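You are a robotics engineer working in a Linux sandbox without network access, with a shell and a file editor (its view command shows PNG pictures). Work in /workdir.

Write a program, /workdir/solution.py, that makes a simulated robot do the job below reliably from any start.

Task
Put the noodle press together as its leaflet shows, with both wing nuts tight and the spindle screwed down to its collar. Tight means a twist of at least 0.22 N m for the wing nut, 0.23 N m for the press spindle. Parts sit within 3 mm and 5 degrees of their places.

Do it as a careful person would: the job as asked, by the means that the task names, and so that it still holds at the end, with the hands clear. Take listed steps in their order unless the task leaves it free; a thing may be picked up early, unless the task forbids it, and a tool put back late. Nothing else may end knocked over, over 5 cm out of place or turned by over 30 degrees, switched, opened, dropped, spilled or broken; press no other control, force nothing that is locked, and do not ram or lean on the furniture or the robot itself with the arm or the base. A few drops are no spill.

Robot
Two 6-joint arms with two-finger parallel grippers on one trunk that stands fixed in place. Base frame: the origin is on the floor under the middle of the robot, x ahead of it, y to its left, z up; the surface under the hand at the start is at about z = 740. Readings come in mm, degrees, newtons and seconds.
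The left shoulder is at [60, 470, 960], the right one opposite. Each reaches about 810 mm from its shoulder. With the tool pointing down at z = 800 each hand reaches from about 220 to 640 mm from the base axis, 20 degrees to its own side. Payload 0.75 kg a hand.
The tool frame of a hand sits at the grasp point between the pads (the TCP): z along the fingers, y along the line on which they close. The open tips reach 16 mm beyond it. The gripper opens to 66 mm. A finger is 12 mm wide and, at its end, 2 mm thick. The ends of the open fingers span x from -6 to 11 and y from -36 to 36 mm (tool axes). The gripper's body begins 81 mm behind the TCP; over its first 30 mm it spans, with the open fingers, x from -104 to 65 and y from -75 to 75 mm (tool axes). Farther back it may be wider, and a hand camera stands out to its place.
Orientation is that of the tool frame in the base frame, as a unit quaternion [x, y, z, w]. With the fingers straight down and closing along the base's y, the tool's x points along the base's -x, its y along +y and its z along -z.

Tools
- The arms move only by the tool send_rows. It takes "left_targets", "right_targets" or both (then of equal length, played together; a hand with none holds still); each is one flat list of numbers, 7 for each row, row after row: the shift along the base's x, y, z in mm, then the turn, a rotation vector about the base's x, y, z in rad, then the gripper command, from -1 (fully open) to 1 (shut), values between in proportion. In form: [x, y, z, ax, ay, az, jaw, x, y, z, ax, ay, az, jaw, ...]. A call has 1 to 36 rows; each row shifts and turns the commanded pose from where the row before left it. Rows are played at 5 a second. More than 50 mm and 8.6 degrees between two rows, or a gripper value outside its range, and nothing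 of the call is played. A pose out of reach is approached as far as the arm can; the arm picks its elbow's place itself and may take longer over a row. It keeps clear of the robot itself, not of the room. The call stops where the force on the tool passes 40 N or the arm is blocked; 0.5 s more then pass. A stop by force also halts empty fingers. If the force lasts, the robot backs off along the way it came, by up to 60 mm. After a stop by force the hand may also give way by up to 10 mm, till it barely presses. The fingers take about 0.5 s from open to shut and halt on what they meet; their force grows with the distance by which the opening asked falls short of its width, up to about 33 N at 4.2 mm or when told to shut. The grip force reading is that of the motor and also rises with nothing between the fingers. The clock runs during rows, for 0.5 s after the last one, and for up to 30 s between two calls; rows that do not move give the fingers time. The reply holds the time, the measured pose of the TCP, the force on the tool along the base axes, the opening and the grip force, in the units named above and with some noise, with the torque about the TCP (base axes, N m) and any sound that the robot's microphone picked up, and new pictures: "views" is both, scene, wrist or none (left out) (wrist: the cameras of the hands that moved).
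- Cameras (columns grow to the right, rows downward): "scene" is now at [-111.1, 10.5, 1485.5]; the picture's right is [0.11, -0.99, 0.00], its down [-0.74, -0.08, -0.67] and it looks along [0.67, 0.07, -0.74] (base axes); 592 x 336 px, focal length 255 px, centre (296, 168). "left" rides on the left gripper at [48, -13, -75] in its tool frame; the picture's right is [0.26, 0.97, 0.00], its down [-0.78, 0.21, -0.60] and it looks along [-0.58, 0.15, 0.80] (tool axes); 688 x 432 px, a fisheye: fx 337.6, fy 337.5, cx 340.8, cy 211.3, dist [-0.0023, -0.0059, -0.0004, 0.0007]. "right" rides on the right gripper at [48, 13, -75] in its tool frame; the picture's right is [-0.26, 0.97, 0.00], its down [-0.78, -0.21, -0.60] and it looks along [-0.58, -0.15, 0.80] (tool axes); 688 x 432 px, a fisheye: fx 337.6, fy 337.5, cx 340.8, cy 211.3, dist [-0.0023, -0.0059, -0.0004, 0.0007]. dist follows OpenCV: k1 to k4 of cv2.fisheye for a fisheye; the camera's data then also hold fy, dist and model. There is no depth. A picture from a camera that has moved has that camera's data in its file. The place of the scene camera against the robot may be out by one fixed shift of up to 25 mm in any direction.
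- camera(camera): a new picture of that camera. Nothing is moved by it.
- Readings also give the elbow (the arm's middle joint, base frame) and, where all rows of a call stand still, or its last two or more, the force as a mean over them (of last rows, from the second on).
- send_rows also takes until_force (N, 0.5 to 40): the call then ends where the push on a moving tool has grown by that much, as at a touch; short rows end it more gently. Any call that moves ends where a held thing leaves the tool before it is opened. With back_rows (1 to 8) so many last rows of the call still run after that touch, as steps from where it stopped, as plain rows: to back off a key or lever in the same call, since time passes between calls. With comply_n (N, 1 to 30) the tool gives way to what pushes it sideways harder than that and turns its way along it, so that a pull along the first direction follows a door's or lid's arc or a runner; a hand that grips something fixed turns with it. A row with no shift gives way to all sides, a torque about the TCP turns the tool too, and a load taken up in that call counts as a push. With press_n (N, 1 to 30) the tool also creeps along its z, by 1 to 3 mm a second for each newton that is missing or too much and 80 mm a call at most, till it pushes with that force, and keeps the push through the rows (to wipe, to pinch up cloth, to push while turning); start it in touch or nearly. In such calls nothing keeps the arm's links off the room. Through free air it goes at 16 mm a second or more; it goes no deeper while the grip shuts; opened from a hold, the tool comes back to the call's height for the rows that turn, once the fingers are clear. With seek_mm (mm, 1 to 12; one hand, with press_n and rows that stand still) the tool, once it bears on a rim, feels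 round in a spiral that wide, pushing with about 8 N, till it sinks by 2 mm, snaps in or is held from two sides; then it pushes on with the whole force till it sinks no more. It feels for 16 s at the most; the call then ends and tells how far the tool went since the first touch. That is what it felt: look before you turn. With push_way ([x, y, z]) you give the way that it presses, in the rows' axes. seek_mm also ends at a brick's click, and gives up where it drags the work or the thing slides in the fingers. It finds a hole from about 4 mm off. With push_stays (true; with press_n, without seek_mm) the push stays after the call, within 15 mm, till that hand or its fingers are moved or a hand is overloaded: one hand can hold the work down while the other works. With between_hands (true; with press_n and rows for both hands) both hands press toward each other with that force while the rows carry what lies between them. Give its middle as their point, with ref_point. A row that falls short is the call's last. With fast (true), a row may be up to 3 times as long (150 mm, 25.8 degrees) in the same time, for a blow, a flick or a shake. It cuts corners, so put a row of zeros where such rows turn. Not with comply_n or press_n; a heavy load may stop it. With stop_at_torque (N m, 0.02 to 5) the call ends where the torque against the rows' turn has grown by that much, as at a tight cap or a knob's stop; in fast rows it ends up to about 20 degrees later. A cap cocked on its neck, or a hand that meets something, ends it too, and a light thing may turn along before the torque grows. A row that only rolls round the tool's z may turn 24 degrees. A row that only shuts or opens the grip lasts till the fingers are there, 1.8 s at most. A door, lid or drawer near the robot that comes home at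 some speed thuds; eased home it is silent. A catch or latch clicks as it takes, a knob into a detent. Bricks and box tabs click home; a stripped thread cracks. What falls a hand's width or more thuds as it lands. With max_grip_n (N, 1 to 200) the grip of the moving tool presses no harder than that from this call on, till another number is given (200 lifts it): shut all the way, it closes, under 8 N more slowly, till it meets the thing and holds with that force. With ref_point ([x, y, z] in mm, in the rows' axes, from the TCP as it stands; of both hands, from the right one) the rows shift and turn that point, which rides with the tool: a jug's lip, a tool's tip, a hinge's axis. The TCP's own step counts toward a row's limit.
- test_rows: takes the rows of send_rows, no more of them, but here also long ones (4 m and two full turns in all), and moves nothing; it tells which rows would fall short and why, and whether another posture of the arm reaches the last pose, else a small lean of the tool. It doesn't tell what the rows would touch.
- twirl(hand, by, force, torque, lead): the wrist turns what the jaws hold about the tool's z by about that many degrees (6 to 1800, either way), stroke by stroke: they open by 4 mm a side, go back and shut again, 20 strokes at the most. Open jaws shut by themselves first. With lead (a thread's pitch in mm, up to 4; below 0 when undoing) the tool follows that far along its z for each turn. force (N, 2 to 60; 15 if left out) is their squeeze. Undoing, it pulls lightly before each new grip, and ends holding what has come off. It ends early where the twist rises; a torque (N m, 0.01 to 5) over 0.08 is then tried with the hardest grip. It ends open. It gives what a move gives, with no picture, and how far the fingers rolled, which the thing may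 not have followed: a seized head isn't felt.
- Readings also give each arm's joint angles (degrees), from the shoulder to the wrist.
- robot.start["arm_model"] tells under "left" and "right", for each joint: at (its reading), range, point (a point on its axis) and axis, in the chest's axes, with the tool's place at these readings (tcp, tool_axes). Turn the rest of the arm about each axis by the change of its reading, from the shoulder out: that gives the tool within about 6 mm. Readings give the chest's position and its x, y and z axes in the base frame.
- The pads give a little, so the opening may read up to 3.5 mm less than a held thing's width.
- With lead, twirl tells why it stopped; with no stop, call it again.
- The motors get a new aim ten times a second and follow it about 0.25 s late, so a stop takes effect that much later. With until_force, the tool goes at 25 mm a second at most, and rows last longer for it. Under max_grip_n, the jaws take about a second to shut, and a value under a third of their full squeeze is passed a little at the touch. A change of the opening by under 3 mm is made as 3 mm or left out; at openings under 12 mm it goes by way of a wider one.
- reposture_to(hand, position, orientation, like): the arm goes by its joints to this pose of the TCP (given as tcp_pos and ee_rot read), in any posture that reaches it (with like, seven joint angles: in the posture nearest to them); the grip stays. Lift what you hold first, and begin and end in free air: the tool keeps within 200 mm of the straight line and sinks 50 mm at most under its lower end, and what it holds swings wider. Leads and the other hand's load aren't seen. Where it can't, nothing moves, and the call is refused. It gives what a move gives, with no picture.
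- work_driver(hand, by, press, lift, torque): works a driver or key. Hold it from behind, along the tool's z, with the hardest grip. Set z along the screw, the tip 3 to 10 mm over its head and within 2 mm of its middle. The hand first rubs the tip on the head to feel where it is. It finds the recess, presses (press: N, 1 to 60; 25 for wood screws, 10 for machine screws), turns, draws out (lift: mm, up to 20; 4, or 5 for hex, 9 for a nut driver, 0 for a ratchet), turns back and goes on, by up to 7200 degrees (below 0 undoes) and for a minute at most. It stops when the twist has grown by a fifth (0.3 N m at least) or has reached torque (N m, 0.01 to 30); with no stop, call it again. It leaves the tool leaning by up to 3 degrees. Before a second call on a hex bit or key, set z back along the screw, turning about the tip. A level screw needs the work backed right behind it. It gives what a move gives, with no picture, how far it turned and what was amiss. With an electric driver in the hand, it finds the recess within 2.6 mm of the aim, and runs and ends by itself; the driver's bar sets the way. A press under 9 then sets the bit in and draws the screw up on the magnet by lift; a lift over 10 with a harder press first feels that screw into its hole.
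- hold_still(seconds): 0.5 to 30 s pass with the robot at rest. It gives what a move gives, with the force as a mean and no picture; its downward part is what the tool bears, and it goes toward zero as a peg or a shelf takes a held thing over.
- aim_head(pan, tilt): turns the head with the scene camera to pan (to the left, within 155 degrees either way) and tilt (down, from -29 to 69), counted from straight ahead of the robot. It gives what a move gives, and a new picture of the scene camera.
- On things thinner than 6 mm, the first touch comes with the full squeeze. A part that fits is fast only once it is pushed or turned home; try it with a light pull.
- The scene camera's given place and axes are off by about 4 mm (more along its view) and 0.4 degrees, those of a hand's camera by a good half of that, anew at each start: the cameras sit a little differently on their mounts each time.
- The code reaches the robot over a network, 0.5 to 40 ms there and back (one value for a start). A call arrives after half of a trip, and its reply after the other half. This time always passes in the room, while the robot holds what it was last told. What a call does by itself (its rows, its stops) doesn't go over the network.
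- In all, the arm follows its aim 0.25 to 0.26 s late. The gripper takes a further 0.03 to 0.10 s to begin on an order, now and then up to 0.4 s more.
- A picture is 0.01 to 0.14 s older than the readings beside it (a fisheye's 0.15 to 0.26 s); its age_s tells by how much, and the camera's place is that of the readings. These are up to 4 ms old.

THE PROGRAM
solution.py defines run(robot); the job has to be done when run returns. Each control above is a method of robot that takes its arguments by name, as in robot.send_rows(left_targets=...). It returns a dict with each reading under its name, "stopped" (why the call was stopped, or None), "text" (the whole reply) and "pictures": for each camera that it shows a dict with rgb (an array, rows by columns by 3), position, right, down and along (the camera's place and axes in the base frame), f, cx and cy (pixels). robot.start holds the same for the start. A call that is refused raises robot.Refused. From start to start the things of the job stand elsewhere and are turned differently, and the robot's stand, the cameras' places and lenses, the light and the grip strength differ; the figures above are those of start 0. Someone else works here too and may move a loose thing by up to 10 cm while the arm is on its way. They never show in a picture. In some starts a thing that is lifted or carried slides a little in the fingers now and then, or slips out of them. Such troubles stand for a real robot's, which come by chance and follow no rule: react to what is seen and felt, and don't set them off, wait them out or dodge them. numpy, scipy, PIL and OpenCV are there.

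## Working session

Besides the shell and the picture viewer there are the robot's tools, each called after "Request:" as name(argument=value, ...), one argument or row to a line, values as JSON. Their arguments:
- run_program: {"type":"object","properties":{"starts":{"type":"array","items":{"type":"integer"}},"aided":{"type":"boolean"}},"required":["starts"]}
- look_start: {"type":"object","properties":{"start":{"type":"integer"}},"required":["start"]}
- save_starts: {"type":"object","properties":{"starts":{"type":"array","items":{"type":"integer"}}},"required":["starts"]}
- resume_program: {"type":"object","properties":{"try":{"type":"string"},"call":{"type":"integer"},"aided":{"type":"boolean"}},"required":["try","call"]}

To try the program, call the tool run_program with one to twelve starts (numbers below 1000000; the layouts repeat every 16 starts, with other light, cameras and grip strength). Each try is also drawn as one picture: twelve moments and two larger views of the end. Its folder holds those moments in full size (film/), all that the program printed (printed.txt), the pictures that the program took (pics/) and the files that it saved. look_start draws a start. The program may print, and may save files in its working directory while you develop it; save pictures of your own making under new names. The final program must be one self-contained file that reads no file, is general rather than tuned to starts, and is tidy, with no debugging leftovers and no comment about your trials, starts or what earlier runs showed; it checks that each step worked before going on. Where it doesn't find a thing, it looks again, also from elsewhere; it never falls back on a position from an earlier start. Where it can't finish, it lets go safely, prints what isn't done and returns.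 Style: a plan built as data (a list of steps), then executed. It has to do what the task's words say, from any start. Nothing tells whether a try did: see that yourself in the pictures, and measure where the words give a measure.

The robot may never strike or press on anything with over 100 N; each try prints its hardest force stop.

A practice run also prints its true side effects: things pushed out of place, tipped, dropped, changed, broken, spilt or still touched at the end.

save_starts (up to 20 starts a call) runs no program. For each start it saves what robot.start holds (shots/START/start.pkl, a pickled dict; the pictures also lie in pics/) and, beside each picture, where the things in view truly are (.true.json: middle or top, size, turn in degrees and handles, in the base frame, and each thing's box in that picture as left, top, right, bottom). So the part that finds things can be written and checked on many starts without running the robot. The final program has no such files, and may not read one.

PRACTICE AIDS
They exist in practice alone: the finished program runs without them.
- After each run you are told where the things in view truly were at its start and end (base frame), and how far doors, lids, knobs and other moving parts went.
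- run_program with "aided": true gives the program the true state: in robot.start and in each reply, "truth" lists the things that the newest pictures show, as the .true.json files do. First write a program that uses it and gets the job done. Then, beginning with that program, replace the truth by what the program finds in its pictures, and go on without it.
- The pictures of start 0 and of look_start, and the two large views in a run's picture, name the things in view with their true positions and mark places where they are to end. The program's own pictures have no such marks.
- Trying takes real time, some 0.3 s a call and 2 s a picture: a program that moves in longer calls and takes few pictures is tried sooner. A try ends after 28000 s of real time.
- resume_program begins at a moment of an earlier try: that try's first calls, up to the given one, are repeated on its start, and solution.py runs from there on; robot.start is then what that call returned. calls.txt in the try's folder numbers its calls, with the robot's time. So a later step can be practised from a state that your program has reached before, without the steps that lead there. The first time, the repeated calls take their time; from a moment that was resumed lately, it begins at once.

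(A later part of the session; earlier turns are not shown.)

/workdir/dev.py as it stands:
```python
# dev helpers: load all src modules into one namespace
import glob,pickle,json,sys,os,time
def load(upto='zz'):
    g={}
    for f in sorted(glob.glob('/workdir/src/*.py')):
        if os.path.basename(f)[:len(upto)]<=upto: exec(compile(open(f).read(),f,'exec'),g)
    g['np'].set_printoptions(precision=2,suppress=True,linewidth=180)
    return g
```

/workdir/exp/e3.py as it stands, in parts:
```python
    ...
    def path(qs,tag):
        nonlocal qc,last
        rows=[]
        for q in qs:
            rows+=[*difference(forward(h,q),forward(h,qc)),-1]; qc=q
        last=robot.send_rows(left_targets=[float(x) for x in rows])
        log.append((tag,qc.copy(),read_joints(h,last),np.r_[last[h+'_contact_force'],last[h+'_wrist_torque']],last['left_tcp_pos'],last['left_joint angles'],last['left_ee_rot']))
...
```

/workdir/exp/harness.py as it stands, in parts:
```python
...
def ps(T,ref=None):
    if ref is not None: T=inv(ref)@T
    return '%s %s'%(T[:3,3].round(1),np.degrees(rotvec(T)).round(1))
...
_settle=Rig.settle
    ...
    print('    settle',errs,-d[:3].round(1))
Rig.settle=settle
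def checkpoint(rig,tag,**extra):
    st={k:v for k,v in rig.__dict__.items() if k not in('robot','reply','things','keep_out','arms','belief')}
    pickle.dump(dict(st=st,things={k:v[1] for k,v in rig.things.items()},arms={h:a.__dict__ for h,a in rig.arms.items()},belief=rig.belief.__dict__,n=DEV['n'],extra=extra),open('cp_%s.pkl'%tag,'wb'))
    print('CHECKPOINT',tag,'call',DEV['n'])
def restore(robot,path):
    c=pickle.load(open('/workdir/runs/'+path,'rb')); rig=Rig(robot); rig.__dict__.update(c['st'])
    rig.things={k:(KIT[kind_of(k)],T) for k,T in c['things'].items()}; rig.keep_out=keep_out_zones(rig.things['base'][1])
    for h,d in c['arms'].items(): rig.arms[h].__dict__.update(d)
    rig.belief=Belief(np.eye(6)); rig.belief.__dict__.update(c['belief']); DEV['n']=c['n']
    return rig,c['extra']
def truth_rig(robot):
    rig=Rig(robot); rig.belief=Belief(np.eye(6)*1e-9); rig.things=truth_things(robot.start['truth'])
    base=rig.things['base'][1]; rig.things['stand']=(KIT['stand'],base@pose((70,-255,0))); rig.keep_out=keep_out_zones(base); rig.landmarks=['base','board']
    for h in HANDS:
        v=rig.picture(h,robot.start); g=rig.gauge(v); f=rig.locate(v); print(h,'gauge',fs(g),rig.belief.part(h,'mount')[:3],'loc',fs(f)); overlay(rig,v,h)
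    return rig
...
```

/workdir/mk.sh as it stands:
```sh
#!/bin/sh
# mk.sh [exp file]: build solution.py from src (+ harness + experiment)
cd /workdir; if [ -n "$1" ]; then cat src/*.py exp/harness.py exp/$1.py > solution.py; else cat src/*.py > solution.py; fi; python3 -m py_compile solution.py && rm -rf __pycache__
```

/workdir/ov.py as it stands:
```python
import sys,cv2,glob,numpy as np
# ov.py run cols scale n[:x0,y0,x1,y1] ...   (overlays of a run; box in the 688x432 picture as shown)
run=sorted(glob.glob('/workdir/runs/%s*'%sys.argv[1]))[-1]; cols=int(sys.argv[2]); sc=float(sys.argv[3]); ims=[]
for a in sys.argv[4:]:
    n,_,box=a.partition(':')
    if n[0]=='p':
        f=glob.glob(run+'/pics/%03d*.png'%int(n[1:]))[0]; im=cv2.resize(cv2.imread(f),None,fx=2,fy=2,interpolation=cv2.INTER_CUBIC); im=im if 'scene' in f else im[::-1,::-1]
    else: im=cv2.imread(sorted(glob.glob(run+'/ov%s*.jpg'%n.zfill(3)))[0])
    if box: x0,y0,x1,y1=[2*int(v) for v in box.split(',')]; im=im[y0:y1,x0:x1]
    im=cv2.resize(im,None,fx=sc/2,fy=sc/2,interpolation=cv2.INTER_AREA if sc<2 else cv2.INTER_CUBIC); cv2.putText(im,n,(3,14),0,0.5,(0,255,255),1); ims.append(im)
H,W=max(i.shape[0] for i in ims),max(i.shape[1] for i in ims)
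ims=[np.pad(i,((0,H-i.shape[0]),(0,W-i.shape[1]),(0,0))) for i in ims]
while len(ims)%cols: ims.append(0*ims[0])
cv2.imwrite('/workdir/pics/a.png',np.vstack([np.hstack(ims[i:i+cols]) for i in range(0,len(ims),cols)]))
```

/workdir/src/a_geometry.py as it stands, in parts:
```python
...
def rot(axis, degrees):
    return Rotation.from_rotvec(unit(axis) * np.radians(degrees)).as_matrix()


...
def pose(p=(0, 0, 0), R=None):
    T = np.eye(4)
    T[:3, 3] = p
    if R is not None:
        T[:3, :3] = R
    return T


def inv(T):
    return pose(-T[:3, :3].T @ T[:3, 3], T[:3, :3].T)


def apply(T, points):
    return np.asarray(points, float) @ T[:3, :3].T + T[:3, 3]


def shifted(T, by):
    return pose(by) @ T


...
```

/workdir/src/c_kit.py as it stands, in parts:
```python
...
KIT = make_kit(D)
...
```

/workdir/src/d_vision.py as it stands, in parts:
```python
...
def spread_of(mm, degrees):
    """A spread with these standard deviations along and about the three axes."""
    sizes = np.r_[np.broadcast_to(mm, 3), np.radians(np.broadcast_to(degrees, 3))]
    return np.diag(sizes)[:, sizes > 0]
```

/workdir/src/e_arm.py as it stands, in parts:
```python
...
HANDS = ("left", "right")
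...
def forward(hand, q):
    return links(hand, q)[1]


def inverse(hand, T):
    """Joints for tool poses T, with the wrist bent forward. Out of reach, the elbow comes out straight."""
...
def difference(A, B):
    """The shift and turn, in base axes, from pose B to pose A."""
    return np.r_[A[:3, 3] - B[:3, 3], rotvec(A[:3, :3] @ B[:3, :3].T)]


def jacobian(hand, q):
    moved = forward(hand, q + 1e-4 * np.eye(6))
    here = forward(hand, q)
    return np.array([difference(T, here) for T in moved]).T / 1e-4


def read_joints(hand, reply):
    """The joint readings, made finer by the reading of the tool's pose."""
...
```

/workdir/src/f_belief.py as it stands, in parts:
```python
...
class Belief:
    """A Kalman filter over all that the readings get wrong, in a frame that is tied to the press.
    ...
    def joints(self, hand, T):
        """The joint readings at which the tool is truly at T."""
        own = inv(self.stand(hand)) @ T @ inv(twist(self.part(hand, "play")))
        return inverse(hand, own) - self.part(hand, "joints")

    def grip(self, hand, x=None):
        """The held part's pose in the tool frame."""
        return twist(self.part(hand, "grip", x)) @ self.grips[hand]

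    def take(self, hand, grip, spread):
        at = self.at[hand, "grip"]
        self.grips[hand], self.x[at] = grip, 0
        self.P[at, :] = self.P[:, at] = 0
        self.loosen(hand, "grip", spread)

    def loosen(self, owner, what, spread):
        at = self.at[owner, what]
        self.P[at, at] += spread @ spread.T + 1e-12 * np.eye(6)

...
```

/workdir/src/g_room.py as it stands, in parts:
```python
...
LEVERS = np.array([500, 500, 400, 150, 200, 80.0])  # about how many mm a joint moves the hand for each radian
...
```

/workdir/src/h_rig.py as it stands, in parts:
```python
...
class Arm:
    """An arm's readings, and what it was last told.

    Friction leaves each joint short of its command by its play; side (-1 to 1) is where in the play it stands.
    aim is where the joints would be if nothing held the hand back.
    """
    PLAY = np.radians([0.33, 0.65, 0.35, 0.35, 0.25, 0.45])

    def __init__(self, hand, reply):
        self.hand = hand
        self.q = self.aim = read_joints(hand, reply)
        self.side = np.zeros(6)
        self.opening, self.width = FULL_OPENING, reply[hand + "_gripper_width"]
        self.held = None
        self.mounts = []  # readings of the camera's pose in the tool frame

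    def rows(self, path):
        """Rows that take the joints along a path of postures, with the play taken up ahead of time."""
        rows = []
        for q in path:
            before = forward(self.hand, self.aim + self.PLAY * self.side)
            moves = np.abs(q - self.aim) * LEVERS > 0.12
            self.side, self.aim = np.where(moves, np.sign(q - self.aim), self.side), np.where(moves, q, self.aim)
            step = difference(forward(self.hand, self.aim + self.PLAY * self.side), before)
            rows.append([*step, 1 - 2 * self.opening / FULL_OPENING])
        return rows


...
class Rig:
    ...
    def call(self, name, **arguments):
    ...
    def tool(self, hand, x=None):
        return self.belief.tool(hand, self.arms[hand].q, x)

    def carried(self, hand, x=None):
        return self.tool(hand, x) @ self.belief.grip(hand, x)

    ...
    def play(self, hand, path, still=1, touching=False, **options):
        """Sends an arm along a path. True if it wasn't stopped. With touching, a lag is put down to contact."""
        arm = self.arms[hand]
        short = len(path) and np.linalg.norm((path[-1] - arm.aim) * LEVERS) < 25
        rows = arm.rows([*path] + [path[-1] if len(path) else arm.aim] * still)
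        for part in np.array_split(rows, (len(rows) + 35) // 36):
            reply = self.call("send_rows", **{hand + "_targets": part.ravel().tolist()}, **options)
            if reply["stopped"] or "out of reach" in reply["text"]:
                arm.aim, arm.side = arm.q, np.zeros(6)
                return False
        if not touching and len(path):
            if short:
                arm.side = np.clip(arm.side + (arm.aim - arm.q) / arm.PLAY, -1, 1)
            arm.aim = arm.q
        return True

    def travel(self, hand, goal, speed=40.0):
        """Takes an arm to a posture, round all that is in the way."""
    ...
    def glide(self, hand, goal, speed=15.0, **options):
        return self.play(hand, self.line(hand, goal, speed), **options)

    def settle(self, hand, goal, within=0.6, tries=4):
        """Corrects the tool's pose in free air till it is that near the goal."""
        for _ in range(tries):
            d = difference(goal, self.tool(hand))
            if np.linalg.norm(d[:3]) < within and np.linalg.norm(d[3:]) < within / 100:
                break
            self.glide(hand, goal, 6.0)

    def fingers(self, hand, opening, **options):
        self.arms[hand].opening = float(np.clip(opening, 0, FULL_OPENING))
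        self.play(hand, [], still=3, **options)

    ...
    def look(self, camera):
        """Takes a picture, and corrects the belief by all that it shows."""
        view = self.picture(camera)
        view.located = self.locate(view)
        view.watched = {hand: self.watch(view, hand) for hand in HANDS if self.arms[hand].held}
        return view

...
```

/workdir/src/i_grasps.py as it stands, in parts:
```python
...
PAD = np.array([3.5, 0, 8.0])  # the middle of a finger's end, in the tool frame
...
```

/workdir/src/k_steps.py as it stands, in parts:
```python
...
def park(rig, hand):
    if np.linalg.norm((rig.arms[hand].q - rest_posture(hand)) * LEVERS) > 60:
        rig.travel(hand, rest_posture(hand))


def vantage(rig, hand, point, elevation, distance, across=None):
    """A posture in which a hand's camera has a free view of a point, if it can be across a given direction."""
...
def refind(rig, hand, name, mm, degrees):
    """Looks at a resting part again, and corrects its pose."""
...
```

```bash
cd /workdir && python3 - <<'EOF'
p='/workdir/src/h_rig.py'; s=open(p).read()
a=s.index('    def settle(self'); b=s.index('    def fingers(self')
s=s[:a]+'''    def settle(self, hand, goal, within=1.2, tries=5, back=Z):
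        """Brings the tool to a pose in free air. Each try comes in the same way, so that friction errs alike."""
        arm, q = self.arms[hand], self.belief.joints(hand, goal)
        away = self.belief.joints(hand, shifted(goal, 12 * back)) - q
        away = np.where(away < 0, -1, 1) * np.maximum(np.abs(away), arm.SWING)
        for _ in range(tries):
            d = difference(goal, self.tool(hand))
            height = d[:3] @ back
            if np.linalg.norm(d[:3] - height * back) < within and abs(height) < 2 * within and np.linalg.norm(d[3:]) < within / 80:
                return True
            self.play(hand, [(arm.aim + q + away) / 2] + [q + share * away for share in (1, 1, 0.75, 0.5, 0.3, 0.15, 0.05, 0)])
        return False

'''+s[b:]
s=s.replace('''    PLAY = np.radians([0.33, 0.65, 0.35, 0.35, 0.25, 0.45])
''','''    PLAY = np.radians([0.25, 0.75, 0.4, 0.25, 0.2, 0.35])
    SWING = np.radians([0.7, 1.0, 0.8, 1.0, 0.8, 0.8])  # a turn that surely frees a joint
''')
s=s.replace('''        short = len(path) and np.linalg.norm((path[-1] - arm.aim) * LEVERS) < 25
''','').replace('''            if short:
                arm.side = np.clip(arm.side + (arm.aim - arm.q) / arm.PLAY, -1, 1)
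''','')
open(p,'w').write(s)
p='/workdir/exp/harness.py'; s=open(p).read()
a=s.index('def settle(self'); b=s.index('Rig.settle=settle')
s=s[:a]+'''def settle(self,hand,goal,within=1.2,tries=5,back=Z):
    errs=[]
    for _ in range(tries+1):
        d=difference(goal,self.tool(hand)); errs.append('%.1f|%.0f'%(np.linalg.norm(d[:3]-(d[:3]@back)*back),-d[:3]@back))
        if _==tries: ok=False; break
        ok=_settle(self,hand,goal,within,1,back)
        if ok: break
    print('    settle',' '.join(errs)); return ok
'''+s[b:]
s=s.replace("""    rig.belief=Belief(np.eye(6)); rig.belief""","""    for h,a in rig.arms.items():
        q=read_joints(h,robot.start)
        if np.abs(q-a.q).max()>0.02: a.q=a.aim=q; print('resynced',h)
    rig.belief=Belief(np.eye(6)); rig.belief""")
open(p,'w').write(s)
EOF
cat > exp/e12.py <<'EOF'
def main(robot):
    rig=truth_rig(robot); base=rig.things['base'][1]; name='cradle'; h='left'; arm=rig.arms[h]
    T=rig.things[name][1]
    if T[1,1]<0: T=T@pose(R=rot(Z,180)); rig.things[name]=(KIT[name],T)
    G=pose((-27.6,-1,9.5),rot(X,-22)@np.c_[Y,X,-Z])@pose(-PAD)
    def target(r): return shifted(rig.things[name][1]@G,r*Z)
    park(rig,'right'); arm.opening=26
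    rig.travel(h,rig.belief.joints(h,target(55))); refind(rig,h,name,6,5)
    rig.glide(h,target(22),8); refind(rig,h,name,2,2); rig.settle(h,target(20),1.5,3)
    rig.glide(h,target(-1),5,touching=True); print('down',ps(rig.tool(h),target(0)))
    rig.fingers(h,0); print('width',arm.width,rig.reply[h+'_grasp_force'],ps(rig.tool(h),target(0)))
    G1=inv(rig.things[name][1])@rig.tool(h)
    del rig.things[name]; arm.held=name; rig.belief.take(h,inv(G1),spread_of((1.5,2,1.5),(2,2,3)))
    arm.aim=arm.q
    rig.glide(h,shifted(rig.tool(h),50*Z),8)
    rig.look(h); print('grip',ps(inv(rig.belief.grip(h)),G))
    rig.travel(h,rig.belief.joints(h,base@pose((0,0,250))@inv(rig.belief.grip(h))),25)
    rig.travel('right',vantage(rig,'right',apply(base,(0,-30,210)),10,170,Y))
    rig.look('right'); print('grip',ps(inv(rig.belief.grip(h)),G))
    def target(r,d=(0,0)): return base@pose((d[0],d[1],210+r))@inv(rig.belief.grip(h))
    def st(tag): print(tag,ps(rig.carried(h),base@pose(210*Z)),np.degrees(arm.q[2]).round())
    rig.settle(h,target(10)); rig.look('right'); rig.look(h)
    checkpoint(rig,'hover')
    for d in [(0,0),(0,0),(2,0),(-2,0),(0,2),(0,-2),(2.5,2.5),(-2.5,2.5)]:
        rig.settle(h,target(8,d)); st('hover %s'%(d,)); T0=rig.tool(h)
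        for k in range(3):
            a=np.arange(13)*2*np.pi/6; r=[0,2.5,4][k]*np.r_[0,np.ones(11),0]
            pts=np.c_[r*np.cos(a),r*np.sin(a)][:(5 if k==0 else 13)]
            rows=np.c_[np.diff(pts,axis=0),np.zeros((len(pts)-1,4)),np.ones(len(pts)-1)]
            t0=rig.reply['clock']; rep=rig.call('send_rows',left_targets=rows.ravel().tolist(),press_n=2,push_way=[0,0,-1]); st('  press %d %.1fs'%(k,rep['clock']-t0))
            if rig.carried(h)[2,3]-base[2,3]<205: break
        arm.aim=arm.q; rig.glide(h,shifted(rig.tool(h),(base[2,3]+228-rig.carried(h)[2,3])*Z),8); st('  up')
    rig.belief.loosen(h,'grip',spread_of(1,(3,3,1)))
    rig.look('right'); print('grip',ps(inv(rig.belief.grip(h)),G))
EOF
./mk.sh e12
```

```text
(no output)
```

Request:
run_program(
  starts=[2],
  aided=true,
)

```text
start 2: the program ran to its end; ended at 162 s after 68 calls; force stops 0; side effects: press cradle is still touched; picture: runs/018_start2/film.png
truly, at the start (base frame, mm): cradle plate middle [342.0, 290.0, 759.0], turned -90.0 degrees; noodle die middle [578.0, 184.0, 764.0], turned 144.0 degrees; press barrel middle [572.0, 295.0, 789.0], turned -90.0 degrees; piston middle [512.0, 365.0, 781.0], turned -90.0 degrees; spacer sleeve middle [527.0, -157.0, 807.0], turned -90.0 degrees; spacer sleeve middle [527.0, -207.0, 807.0], turned -90.0 degrees; cross bar middle [432.0, 290.0, 760.0], turned -90.0 degrees; wing nut middle [589.0, -24.0, 760.0], turned -71.0 degrees; wing nut middle [292.0, -44.0, 760.0], turned 84.0 degrees; press spindle middle [527.0, -265.0, 803.0], turned 0.0 degrees; press base middle [457.0, 40.0, 857.0], turned -90.0 degrees; noodle press board middle [457.0, 40.0, 746.0], turned -90.0 degrees; drying stand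 middle [527.0, -215.0, 775.0], turned -90.0 degrees; staff t-shirt middle [624.0, 572.0, 784.0], its own corners (two of the hem, then the upper outer ends) [[530.0, 564.0, 744.0], [635.0, 591.0, 742.0], [544.0, 443.0, 752.0], [554.0, 632.0, 741.0]], the middle of its top edge [735.0, 540.0, 745.0], 12% lying open
truly, at the end (base frame, mm): cradle plate middle [451.0, 42.0, 987.0], turned -90.0 degrees; noodle die middle [578.0, 184.0, 764.0], turned 144.0 degrees; press barrel middle [572.0, 295.0, 789.0], turned -90.0 degrees; piston middle [512.0, 365.0, 781.0], turned -90.0 degrees; spacer sleeve middle [527.0, -157.0, 807.0], turned -90.0 degrees; spacer sleeve middle [527.0, -207.0, 807.0], turned -90.0 degrees; cross bar middle [432.0, 290.0, 760.0], turned -90.0 degrees; wing nut middle [589.0, -24.0, 760.0], turned -71.0 degrees; wing nut middle [292.0, -44.0, 760.0], turned 84.0 degrees; press spindle middle [527.0, -265.0, 803.0], turned 0.0 degrees; press base middle [457.0, 40.0, 857.0], turned -90.0 degrees; noodle press board middle [457.0, 40.0, 746.0], turned -90.0 degrees; drying stand middle [527.0, -215.0, 775.0], turned -90.0 degrees; noodle press leaflet middle [780.0, 26.0, 873.0], turned -92.0 degrees
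 0. ] truth [([454.0, 41.0, 979.0], -90.0, 0)]
CHECKPOINT hover call 17
    settle 1.2|2 0.3|-0
hover (0, 0) [ 0.3 -0.2  8. ] [ 0.4 -0.1 -0.4] 56.0
  press 0 1.4s [-1.2 -0.   0.4] [ 0.1 -0.1 -0.2] 58.0
  press 1 2.9s [-2.9 -0.7 -0.5] [-0.9 -1.  -0.4] 61.0
  press 2 2.9s [-2.6 -2.5 -1.2] [-1.2 -1.3 -0.4] 61.0
  up [-3.1 -0.6 14.5] [-0.5 -0.9 -0.4] 57.0
    settle 3.4|6 6.6|-8 4.1|-4 0.5|0
hover (0, 0) [0.5 0.  8.1] [-0.2  0.   0.3] 56.0
  press 0 1.3s [0.1 0.8 0.6] [-0.2  0.   0.6] 58.0
  press 1 3.0s [-3.5 -0.9 -0.9] [-1.2 -0.7 -0.2] 61.0
  press 2 3.0s [-2.2 -2.6 -1.2] [-1.7 -1.2 -0.1] 61.0
  up [-2.8 -0.1 12.4] [-0.8 -0.7 -0. ] 58.0
    settle 5.1|4 3.3|-8 1.2|-3 0.5|-0
hover (2, 0) [1.6 0.2 7.8] [ 0.2 -0.1  0.1] 56.0
  press 0 1.3s [1.  0.3 0.2] [ 0.1 -0.   0. ] 57.0
  press 1 2.9s [  1.    0.2 -14.6] [-0.7 -1.   0. ] 62.0
  up [-0.2  0.9 14.1] [-0.2 -0.3  0.1] 56.0
    settle 1.9|6 2.3|-6 0.3|1
hover (-2, 0) [-1.8 -0.2  8.9] [ 0.4 -0.  -0.2] 56.0
  press 0 1.3s [-2.   0.2  1.5] [ 0.3 -0.1  0.1] 58.0
  press 1 2.9s [-4.2 -0.3 -0.5] [-0.7 -1.  -0.4] 61.0
  press 2 3.0s [-4.6 -2.5 -1. ] [-1.  -1.2 -0.4] 61.0
  up [-4.3 -0.6 13.3] [-0.3 -1.  -0.1] 58.0
    settle 5.3|5 2.0|-8 1.3|-2 0.3|-1
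hover (0, 2) [-0.2  1.9  7.3] [ 0.1  0.1 -0. ] 57.0
  press 0 1.3s [-0.1  2.2  0.8] [ 0.  -0.1  0.1] 58.0
  press 1 2.9s [-3.1  1.  -0.5] [-1.1 -1.  -0.4] 61.0
  press 2 2.9s [-2.4 -0.5 -1. ] [-1.4 -1.1 -0.4] 61.0
  up [-2.7  1.3 14.1] [-0.7 -0.9 -0.4] 58.0
    settle 4.8|6 2.7|-8 0.6|-5 0.4|0
hover (0, -2) [-0.4 -1.8  7.9] [-0.   0.2 -0. ] 55.0
  press 0 1.4s [-0.1 -1.9  1.1] [-0.1  0.1  0.1] 57.0
  press 1 3.0s [-3.  -2.8 -0.2] [-1.1 -0.7 -0.4] 60.0
  press 2 2.9s [-2.1 -4.6 -0.8] [-1.5 -1.1 -0.3] 60.0
  up [-2.7 -2.2 12.8] [-0.7 -0.6 -0.1] 57.0
    settle 7.0|5 2.8|-9 0.7|-4 0.7|1
hover (2.5, 2.5) [1.9 2.2 9.2] [-0.1  0.   0.3] 56.0
  press 0 1.3s [1.5 2.9 0.8] [-0.   0.1  0.3] 58.0
  press 1 2.9s [ 0.8  0.3 -9.3] [-1.2 -1.1 -0. ] 62.0
  up [-0.5  1.9 10.8] [-0.5 -0.3  0.3] 57.0
    settle 2.0|3 2.7|-1 0.7|-1
hover (-2.5, 2.5) [-2.9  2.9  7. ] [ 0.1 -0.  -0.5] 58.0
  press 0 1.3s [-2.6  2.3 -0.3] [-0.1  0.  -0.4] 59.0
  press 1 2.9s [-3.8  1.5 -0.5] [-0.1  0.1 -0.7] 59.0
  press 2 3.0s [-4.3 -0.2 -0.8] [-0.1  0.1 -0.8] 59.0
  up [-3.5  1.1 17.1] [ 0.5  0.1 -0.6] 55.0
 #68 look right loc 0.61/132 z0.9 | cradle 0.85/347 z1.6 mid [455.4  40.2 986.1] [ 0.5  0.7 -0.4] truth [([451.0, 42.0, 987.0], -90.0, 1)]
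grip [-1.1 -1.7 -0.7] [-1.2  0.3 -0. ]
real time 242 s, calls 68
```

```bash
cd /workdir && head -22 runs/018_start2/printed.txt | tail -14 | cut -c1-170; python3 ov.py 018 2 1 16 17 68
```

```text
width 6.2 29.9 [-1.6 -2.1 -0.9] [ 0.1 -0.2  0.6]
 #9 look left loc none | cradle 0.74/235 z0.9 mid [341.1 290.1 803. ] [-0.3  1.  -0.8] truth [([341.0, 292.0, 806.0], -91.0, 1)]
grip [-1.4 -0.8 -0.7] [-0.7  0.  -0.1]
 #13 look right loc 0.60/129 z0.9 | cradle 0.70/271 z1.4 mid [465.3  38.2 996.4] [1.5 0.4 0.2] truth [([462.0, 39.0, 996.0], -90.0, 2)]
grip [-1.4 -0.8 -0.8] [-0.7  0.  -0.1]
    settle 8.7|18 1.3|-3 0.2|-0
 #16 look right loc 0.61/132 z0.5 | cradle 0.83/171 z0.9 mid [457.7  39.8 978.9] [-0.  -0.3  0.4] truth [([454.0, 41.0, 979.0], -90.0, 0)]
 #17 look left loc 0.54/47 z2.4 | cradle 0.67/210 z0.9 mid [455.8  40.4 978.9] [-0.  -0.1  0. ] truth [([454.0, 41.0, 979.0], -90.0, 0)]
CHECKPOINT hover call 17
    settle 1.2|2 0.3|-0
hover (0, 0) [ 0.3 -0.2  8. ] [ 0.4 -0.1 -0.4] 56.0
  press 0 1.4s [-1.2 -0.   0.4] [ 0.1 -0.1 -0.2] 58.0
  press 1 2.9s [-2.9 -0.7 -0.5] [-0.9 -1.  -0.4] 61.0
  press 2 2.9s [-2.6 -2.5 -1.2] [-1.2 -1.3 -0.4] 61.0
```

View /workdir/pics/a.png

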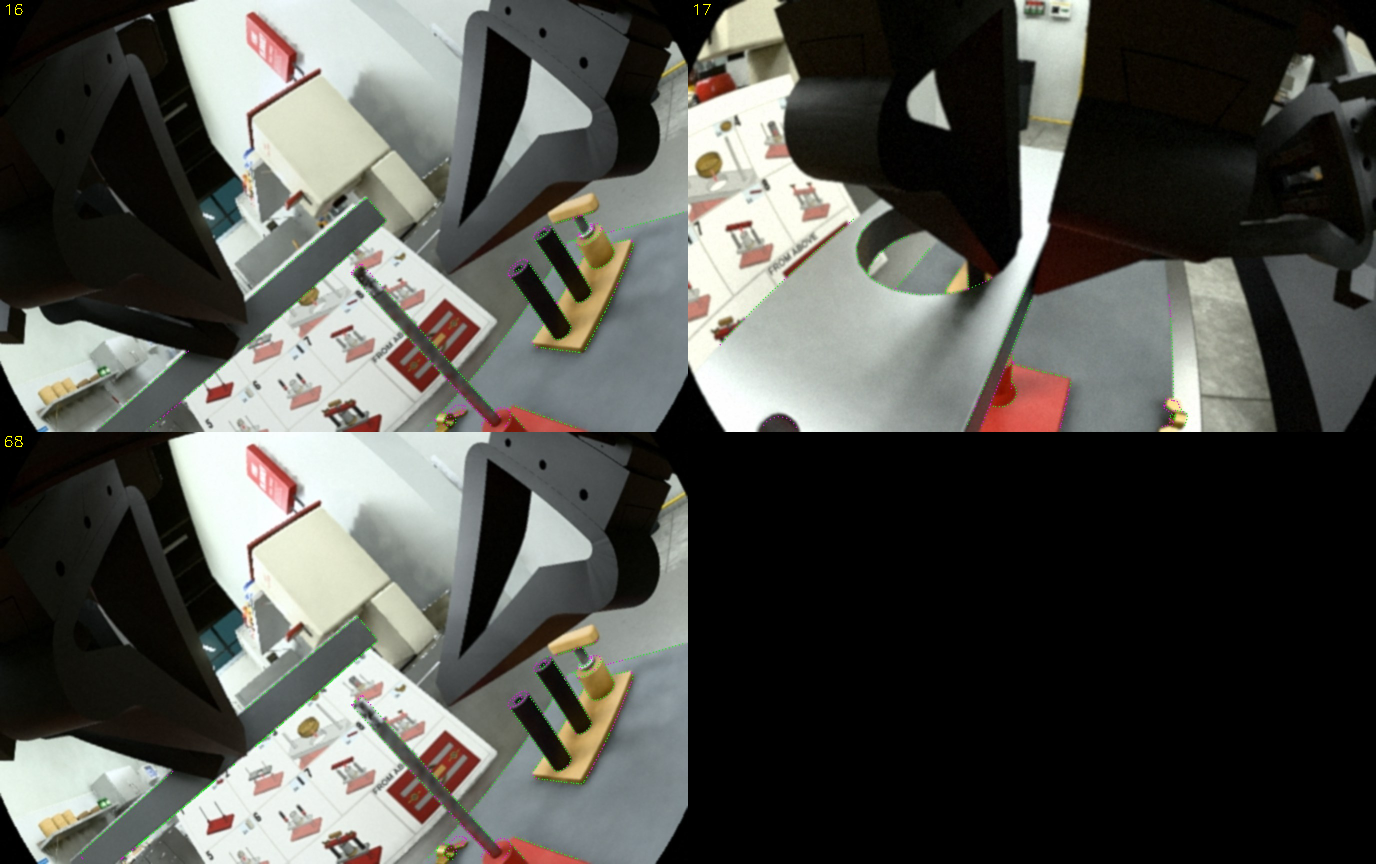

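```bash
cd /workdir && cat > exp/e13.py <<'EOF'
def main(robot):
    rig,_=restore(robot,'018_start2/cp_hover.pkl'); base=rig.things['base'][1]; h='left'; arm=rig.arms[h]
    def target(r,d=(0,0)): return base@pose((1.2+d[0],-0.2+d[1],210+r))@inv(rig.belief.grip(h))
    def st(tag): print(tag,ps(rig.carried(h),base@pose((1.2,-0.2,210))))
    for d in [(2,0),(-2,0),(0,2),(0,-2),(2,2),(-2,2)]:
        rig.settle(h,target(8,d)); st('hover %s'%(d,))
        t0=rig.reply['clock']; r=rig.call('send_rows',left_targets=[0,0,0,0,0,0,1]*2,press_n=2,seek_mm=4,push_way=[0,0,-1]); st('  seek %.1fs %s'%(r['clock']-t0,[l for l in r['text'].split('\n') if 'touch' in l or 'seek' in l]))
        arm.aim=arm.q; T=rig.carried(h); rig.glide(h,target(T[2,3]-base[2,3]-210+5),6); rig.glide(h,target(18),8); st('  up')
    rig.belief.loosen(h,'grip',spread_of(1,(3,3,1))); g=rig.belief.grip(h)
    rig.look(h); print('grip',ps(rig.belief.grip(h),g))
EOF
./mk.sh e13
```

```text
(no output)
```

Request:
resume_program(
  try="018_start2",
  call=17,
  aided=true,
)

```text
start 2: the program ran to its end; ended at 173 s after 32 calls; force stops 0; side effects: none; picture: runs/019_start2/film.png
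truly, at the start (base frame, mm): cradle plate middle [342.0, 290.0, 759.0], turned -90.0 degrees; noodle die middle [578.0, 184.0, 764.0], turned 144.0 degrees; press barrel middle [572.0, 295.0, 789.0], turned -90.0 degrees; piston middle [512.0, 365.0, 781.0], turned -90.0 degrees; spacer sleeve middle [527.0, -157.0, 807.0], turned -90.0 degrees; spacer sleeve middle [527.0, -207.0, 807.0], turned -90.0 degrees; cross bar middle [432.0, 290.0, 760.0], turned -90.0 degrees; wing nut middle [589.0, -24.0, 760.0], turned -71.0 degrees; wing nut middle [292.0, -44.0, 760.0], turned 84.0 degrees; press spindle middle [527.0, -265.0, 803.0], turned 0.0 degrees; press base middle [457.0, 40.0, 857.0], turned -90.0 degrees; noodle press board middle [457.0, 40.0, 746.0], turned -90.0 degrees; drying stand middle [527.0, -215.0, 775.0], turned -90.0 degrees; staff t-shirt middle [624.0, 572.0, 784.0], its own corners (two of the hem, then the upper outer ends) [[530.0, 564.0, 744.0], [635.0, 591.0, 742.0], [544.0, 443.0, 752.0], [554.0, 632.0, 741.0]], the middle of its top edge [735.0, 540.0, 745.0], 12% lying open
truly, at the end (base frame, mm): cradle plate middle [456.0, 40.0, 834.0], turned -91.0 degrees; noodle die middle [578.0, 184.0, 764.0], turned 144.0 degrees; press barrel middle [572.0, 295.0, 789.0], turned -90.0 degrees; piston middle [512.0, 365.0, 781.0], turned -90.0 degrees; spacer sleeve middle [527.0, -157.0, 807.0], turned -90.0 degrees; spacer sleeve middle [527.0, -207.0, 807.0], turned -90.0 degrees; cross bar middle [432.0, 290.0, 760.0], turned -90.0 degrees; wing nut middle [589.0, -24.0, 760.0], turned -71.0 degrees; wing nut middle [292.0, -43.0, 760.0], turned 84.0 degrees; press spindle middle [527.0, -265.0, 803.0], turned 0.0 degrees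; press base middle [456.0, 40.0, 857.0], turned -90.0 degrees; noodle press board middle [457.0, 40.0, 746.0], turned -90.0 degrees; drying stand middle [527.0, -215.0, 775.0], turned -90.0 degrees; noodle press leaflet middle [780.0, 26.0, 873.0], turned -92.0 degrees
    settle 4.4|2 0.9|-0
hover (2, 0) [ 1.2 -0.3  7.6] [-0.  -0.1 -0.1]
  seek 12.5s [] [ -0.   -0.2 -51.4] [-1.4 -1.4  0.2]
  up [ 3.   1.4 11.3] [0.6 0.6 0.4]
    settle 5.3|4 0.2|1
hover (-2, 0) [-1.9 -0.1  9.1] [-0.2  0.1 -0.2]
 #23 send_rows STOPPED stopped in row 2 (left hand): it sank and bears again, or is held from two sides; the commanded pose is now the measured one []
  seek 13.5s ['the left tool went since the first touch: [0.9, -0.3, -13.1]'] [ -0.1  -0.8 -17.8] [-2.1 -1.9  0.1]
  up [ 0.1 -0.6  7.7] [ 0.9  0.8 -0.2]
    settle 2.9|0 2.0|-1 2.7|2 2.6|1 2.4|1 2.0|0
hover (0, 2) [-1.1  0.2  8.2] [ 0.1 -0.  -0.3]
 #31 send_rows STOPPED stopped in row 2 (left hand): it sank and bears again, or is held from two sides; the commanded pose is now the measured one []
  seek 9.0s ['the left tool went since the first touch: [0.6, -0.3, -9.3]'] [  0.1   2.  -17.2] [-0.3 -1.5 -0.1]
  up [ 2.3 -0.7 14.4] [0.8 0.3 0. ]
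    settle 2.6|7 0.8|0
hover (0, -2) [ 0.8 -2.3  8.1] [-0.6  0.1 -0.2]
 #35 send_rows STOPPED stopped in row 2 (left hand): it sank and bears again, or is held from two sides; the commanded pose is now the measured one []
  seek 11.7s ['the left tool went since the first touch: [-2.7, 3.8, -6.4]'] [-1.5  1.2 -6.1] [-1.9 -1.5 -0. ]
  up [1.  2.6 1.7] [1.5 1.4 0.4]
 #38 send_rows STOPPED stopped in row 3 (left hand): the held thing left the tool; the commanded pose is now the measured one []
    settle 0.5|-6 12.7|22 0.8|-2 0.2|-0
hover (2, 2) [2.  1.7 8. ] [-0.2  0.  -0. ]
  seek 12.5s [] [  1.2   2.5 -55.9] [-1.  -1.   0.3]
  up [ 1.9 -1.9 17.8] [0.1 0.2 0.2]
    settle 5.6|10 1.3|0 0.4|1
hover (-2, 2) [-1.7  2.3  8.6] [ 0.3 -0.   0.2]
  seek 12.5s [] [ -2.9   4.2 -56.6] [-0.6 -1.2  0.9]
  up [ 3.2 -1.1 18.3] [ 0.3 -0.1  0.3]
 #49 look left loc 0.39/38 z0.4 | cradle none mid [461.7  38.8 987.5] [ 0.3 -0.2  0.3] truth [([456.0, 40.0, 834.0], -91.0, 0)]
grip [-0. -0. -0.] [ 0.  0. -0.]
real time 205 s, calls 49
```

```bash
cd /workdir
cat > sag.py <<'EOF'
from devv import *
import sys,glob,json
from scipy.optimize import least_squares
np.set_printoptions(precision=3,suppress=True,linewidth=200)
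rows=[]; keys=[]
for run,(a,b) in {'009_start9':(99,99),'010_start9':(0,0),'011_start9':(999,999),'012_start3':(999,999),'014_start3':(10,99),'018_start2':(8,99)}.items():
    s=run.split('start')[-1]; L=pickle.load(open('runs/'+run+'/log.pkl','rb')); st=pickle.load(open(f'shots/{s}/start.pkl','rb'))
    for h in HANDS:
        T=forward(h,read_joints(h,st)); keys.append((run,h)); R0=T[:3,:3]; P=[inverse(h,T)]
        for n,name,arg,r in L:
            if r['stopped'] or 'press_n' in arg or (run[:3]=='010' and n>12) or (run[:3] in('011','012') and n>6 and h=='left'): break
            if h+'_targets' not in arg: continue
            n0=len(P)
            for w in np.array(arg[h+'_targets']).reshape(-1,7): T=pose(T[:3,3]+w[:3],Rotation.from_rotvec(w[3:6]).as_matrix()@T[:3,:3]); P.append(inverse(h,T))
            A=np.array(P); 
            if np.abs(A[-1]-A[n0-1]).max()<0.01 and np.abs(A[n0:]-A[-1]).max()<0.01: continue
            d=np.zeros(6)
            for j in range(6):
                k=np.flatnonzero(np.abs(A[:,j]-A[-1,j])>np.radians(2.2 if j==1 else 1.2))
                if len(k):
                    sg=np.sign(A[-1,j]-A[k[-1],j])
                    if ((A[k[-1]:,j]-A[-1,j])*sg).max()<0.001: d[j]=sg
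            q=read_joints(h,r); rows.append((len(keys)-1,h,T,q,d,1.0*(h=='left' and run[:3]!='010' and a<=n<=b)))
print(len(rows))
K=np.array([43,265,227,10,37,10.4])
def feats(h,q):
    J=jacobian(h,q); tip=J[2]/1000; z=forward(h,q)[:3,2]; wrist=tip-0.2*np.cross(J[3:].T,z)[:,2]; return tip,wrist,np.cross(J[3:].T,forward(h,q)[:3,0])[:,2]
F=[feats(r[1],r[3]) for r in rows]
def res(p,show=False):
    out=[]
    for (k,h,T,q,d,w),(tip,wr,side) in zip(rows,F):
        o=p[20+6*k:26+6*k]; C=pose(T[:3,3]+o[:3],T[:3,:3]@Rotation.from_rotvec(o[3:]/57.3).as_matrix())
        tau=np.array([0,p[0],p[1],0,0,0])*wr+p[2]*(tip-wr)+p[3]*w*tip+p[4]*side/100
        play=p[5:11]+p[11]*np.abs(wr)*np.array([0,1,0,0,0,0])+p[12]*np.abs(wr)*np.array([0,0,1,0,0,0])
        out.append((np.degrees(inverse(h,C)-q)-np.degrees(tau/K)-play*d)*(d!=0))
    if show: return np.array(out)
    return np.r_[np.ravel(out),p[20:]*0.01]
s=least_squares(res,np.zeros(20+6*len(keys)),loss='soft_l1',f_scale=0.2); p=s.x
print('w1,w2,whand,wpart,side',p[:5],'play',p[5:11],'load play',p[11:13]); R=res(p,True); print('rms',np.sqrt((R**2).sum(0)/(R!=0).sum(0)),(R!=0).sum(0)); print(p[20:].reshape(-1,6).round(1)[-6:])
EOF
python3 sag.py
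```

```text
42
w1,w2,whand,wpart,side [13.083  7.323  0.795  1.039  0.799] play [0.293 0.077 0.447 0.18  0.053 0.405] load play [ 1.499 -0.233]
rms [0.06  0.227 0.164 0.205 0.222 0.176] [25 35 30 29 34 35]
[[ 0.5 -0.8  8.7  1.  -1.1  0.1]
 [-1.4 -0.7 12.  -0.8 -1.2 -0.3]
 [-0.1  0.4  8.   0.9 -1.1 -0.1]
 [-0.5  1.3  9.8 -1.4 -0.7 -0.1]
 [-0.1 -1.2  7.2  0.5 -1.3 -0. ]
 [-0.1 -0.9 11.7 -1.1 -1.1 -0.2]]
```

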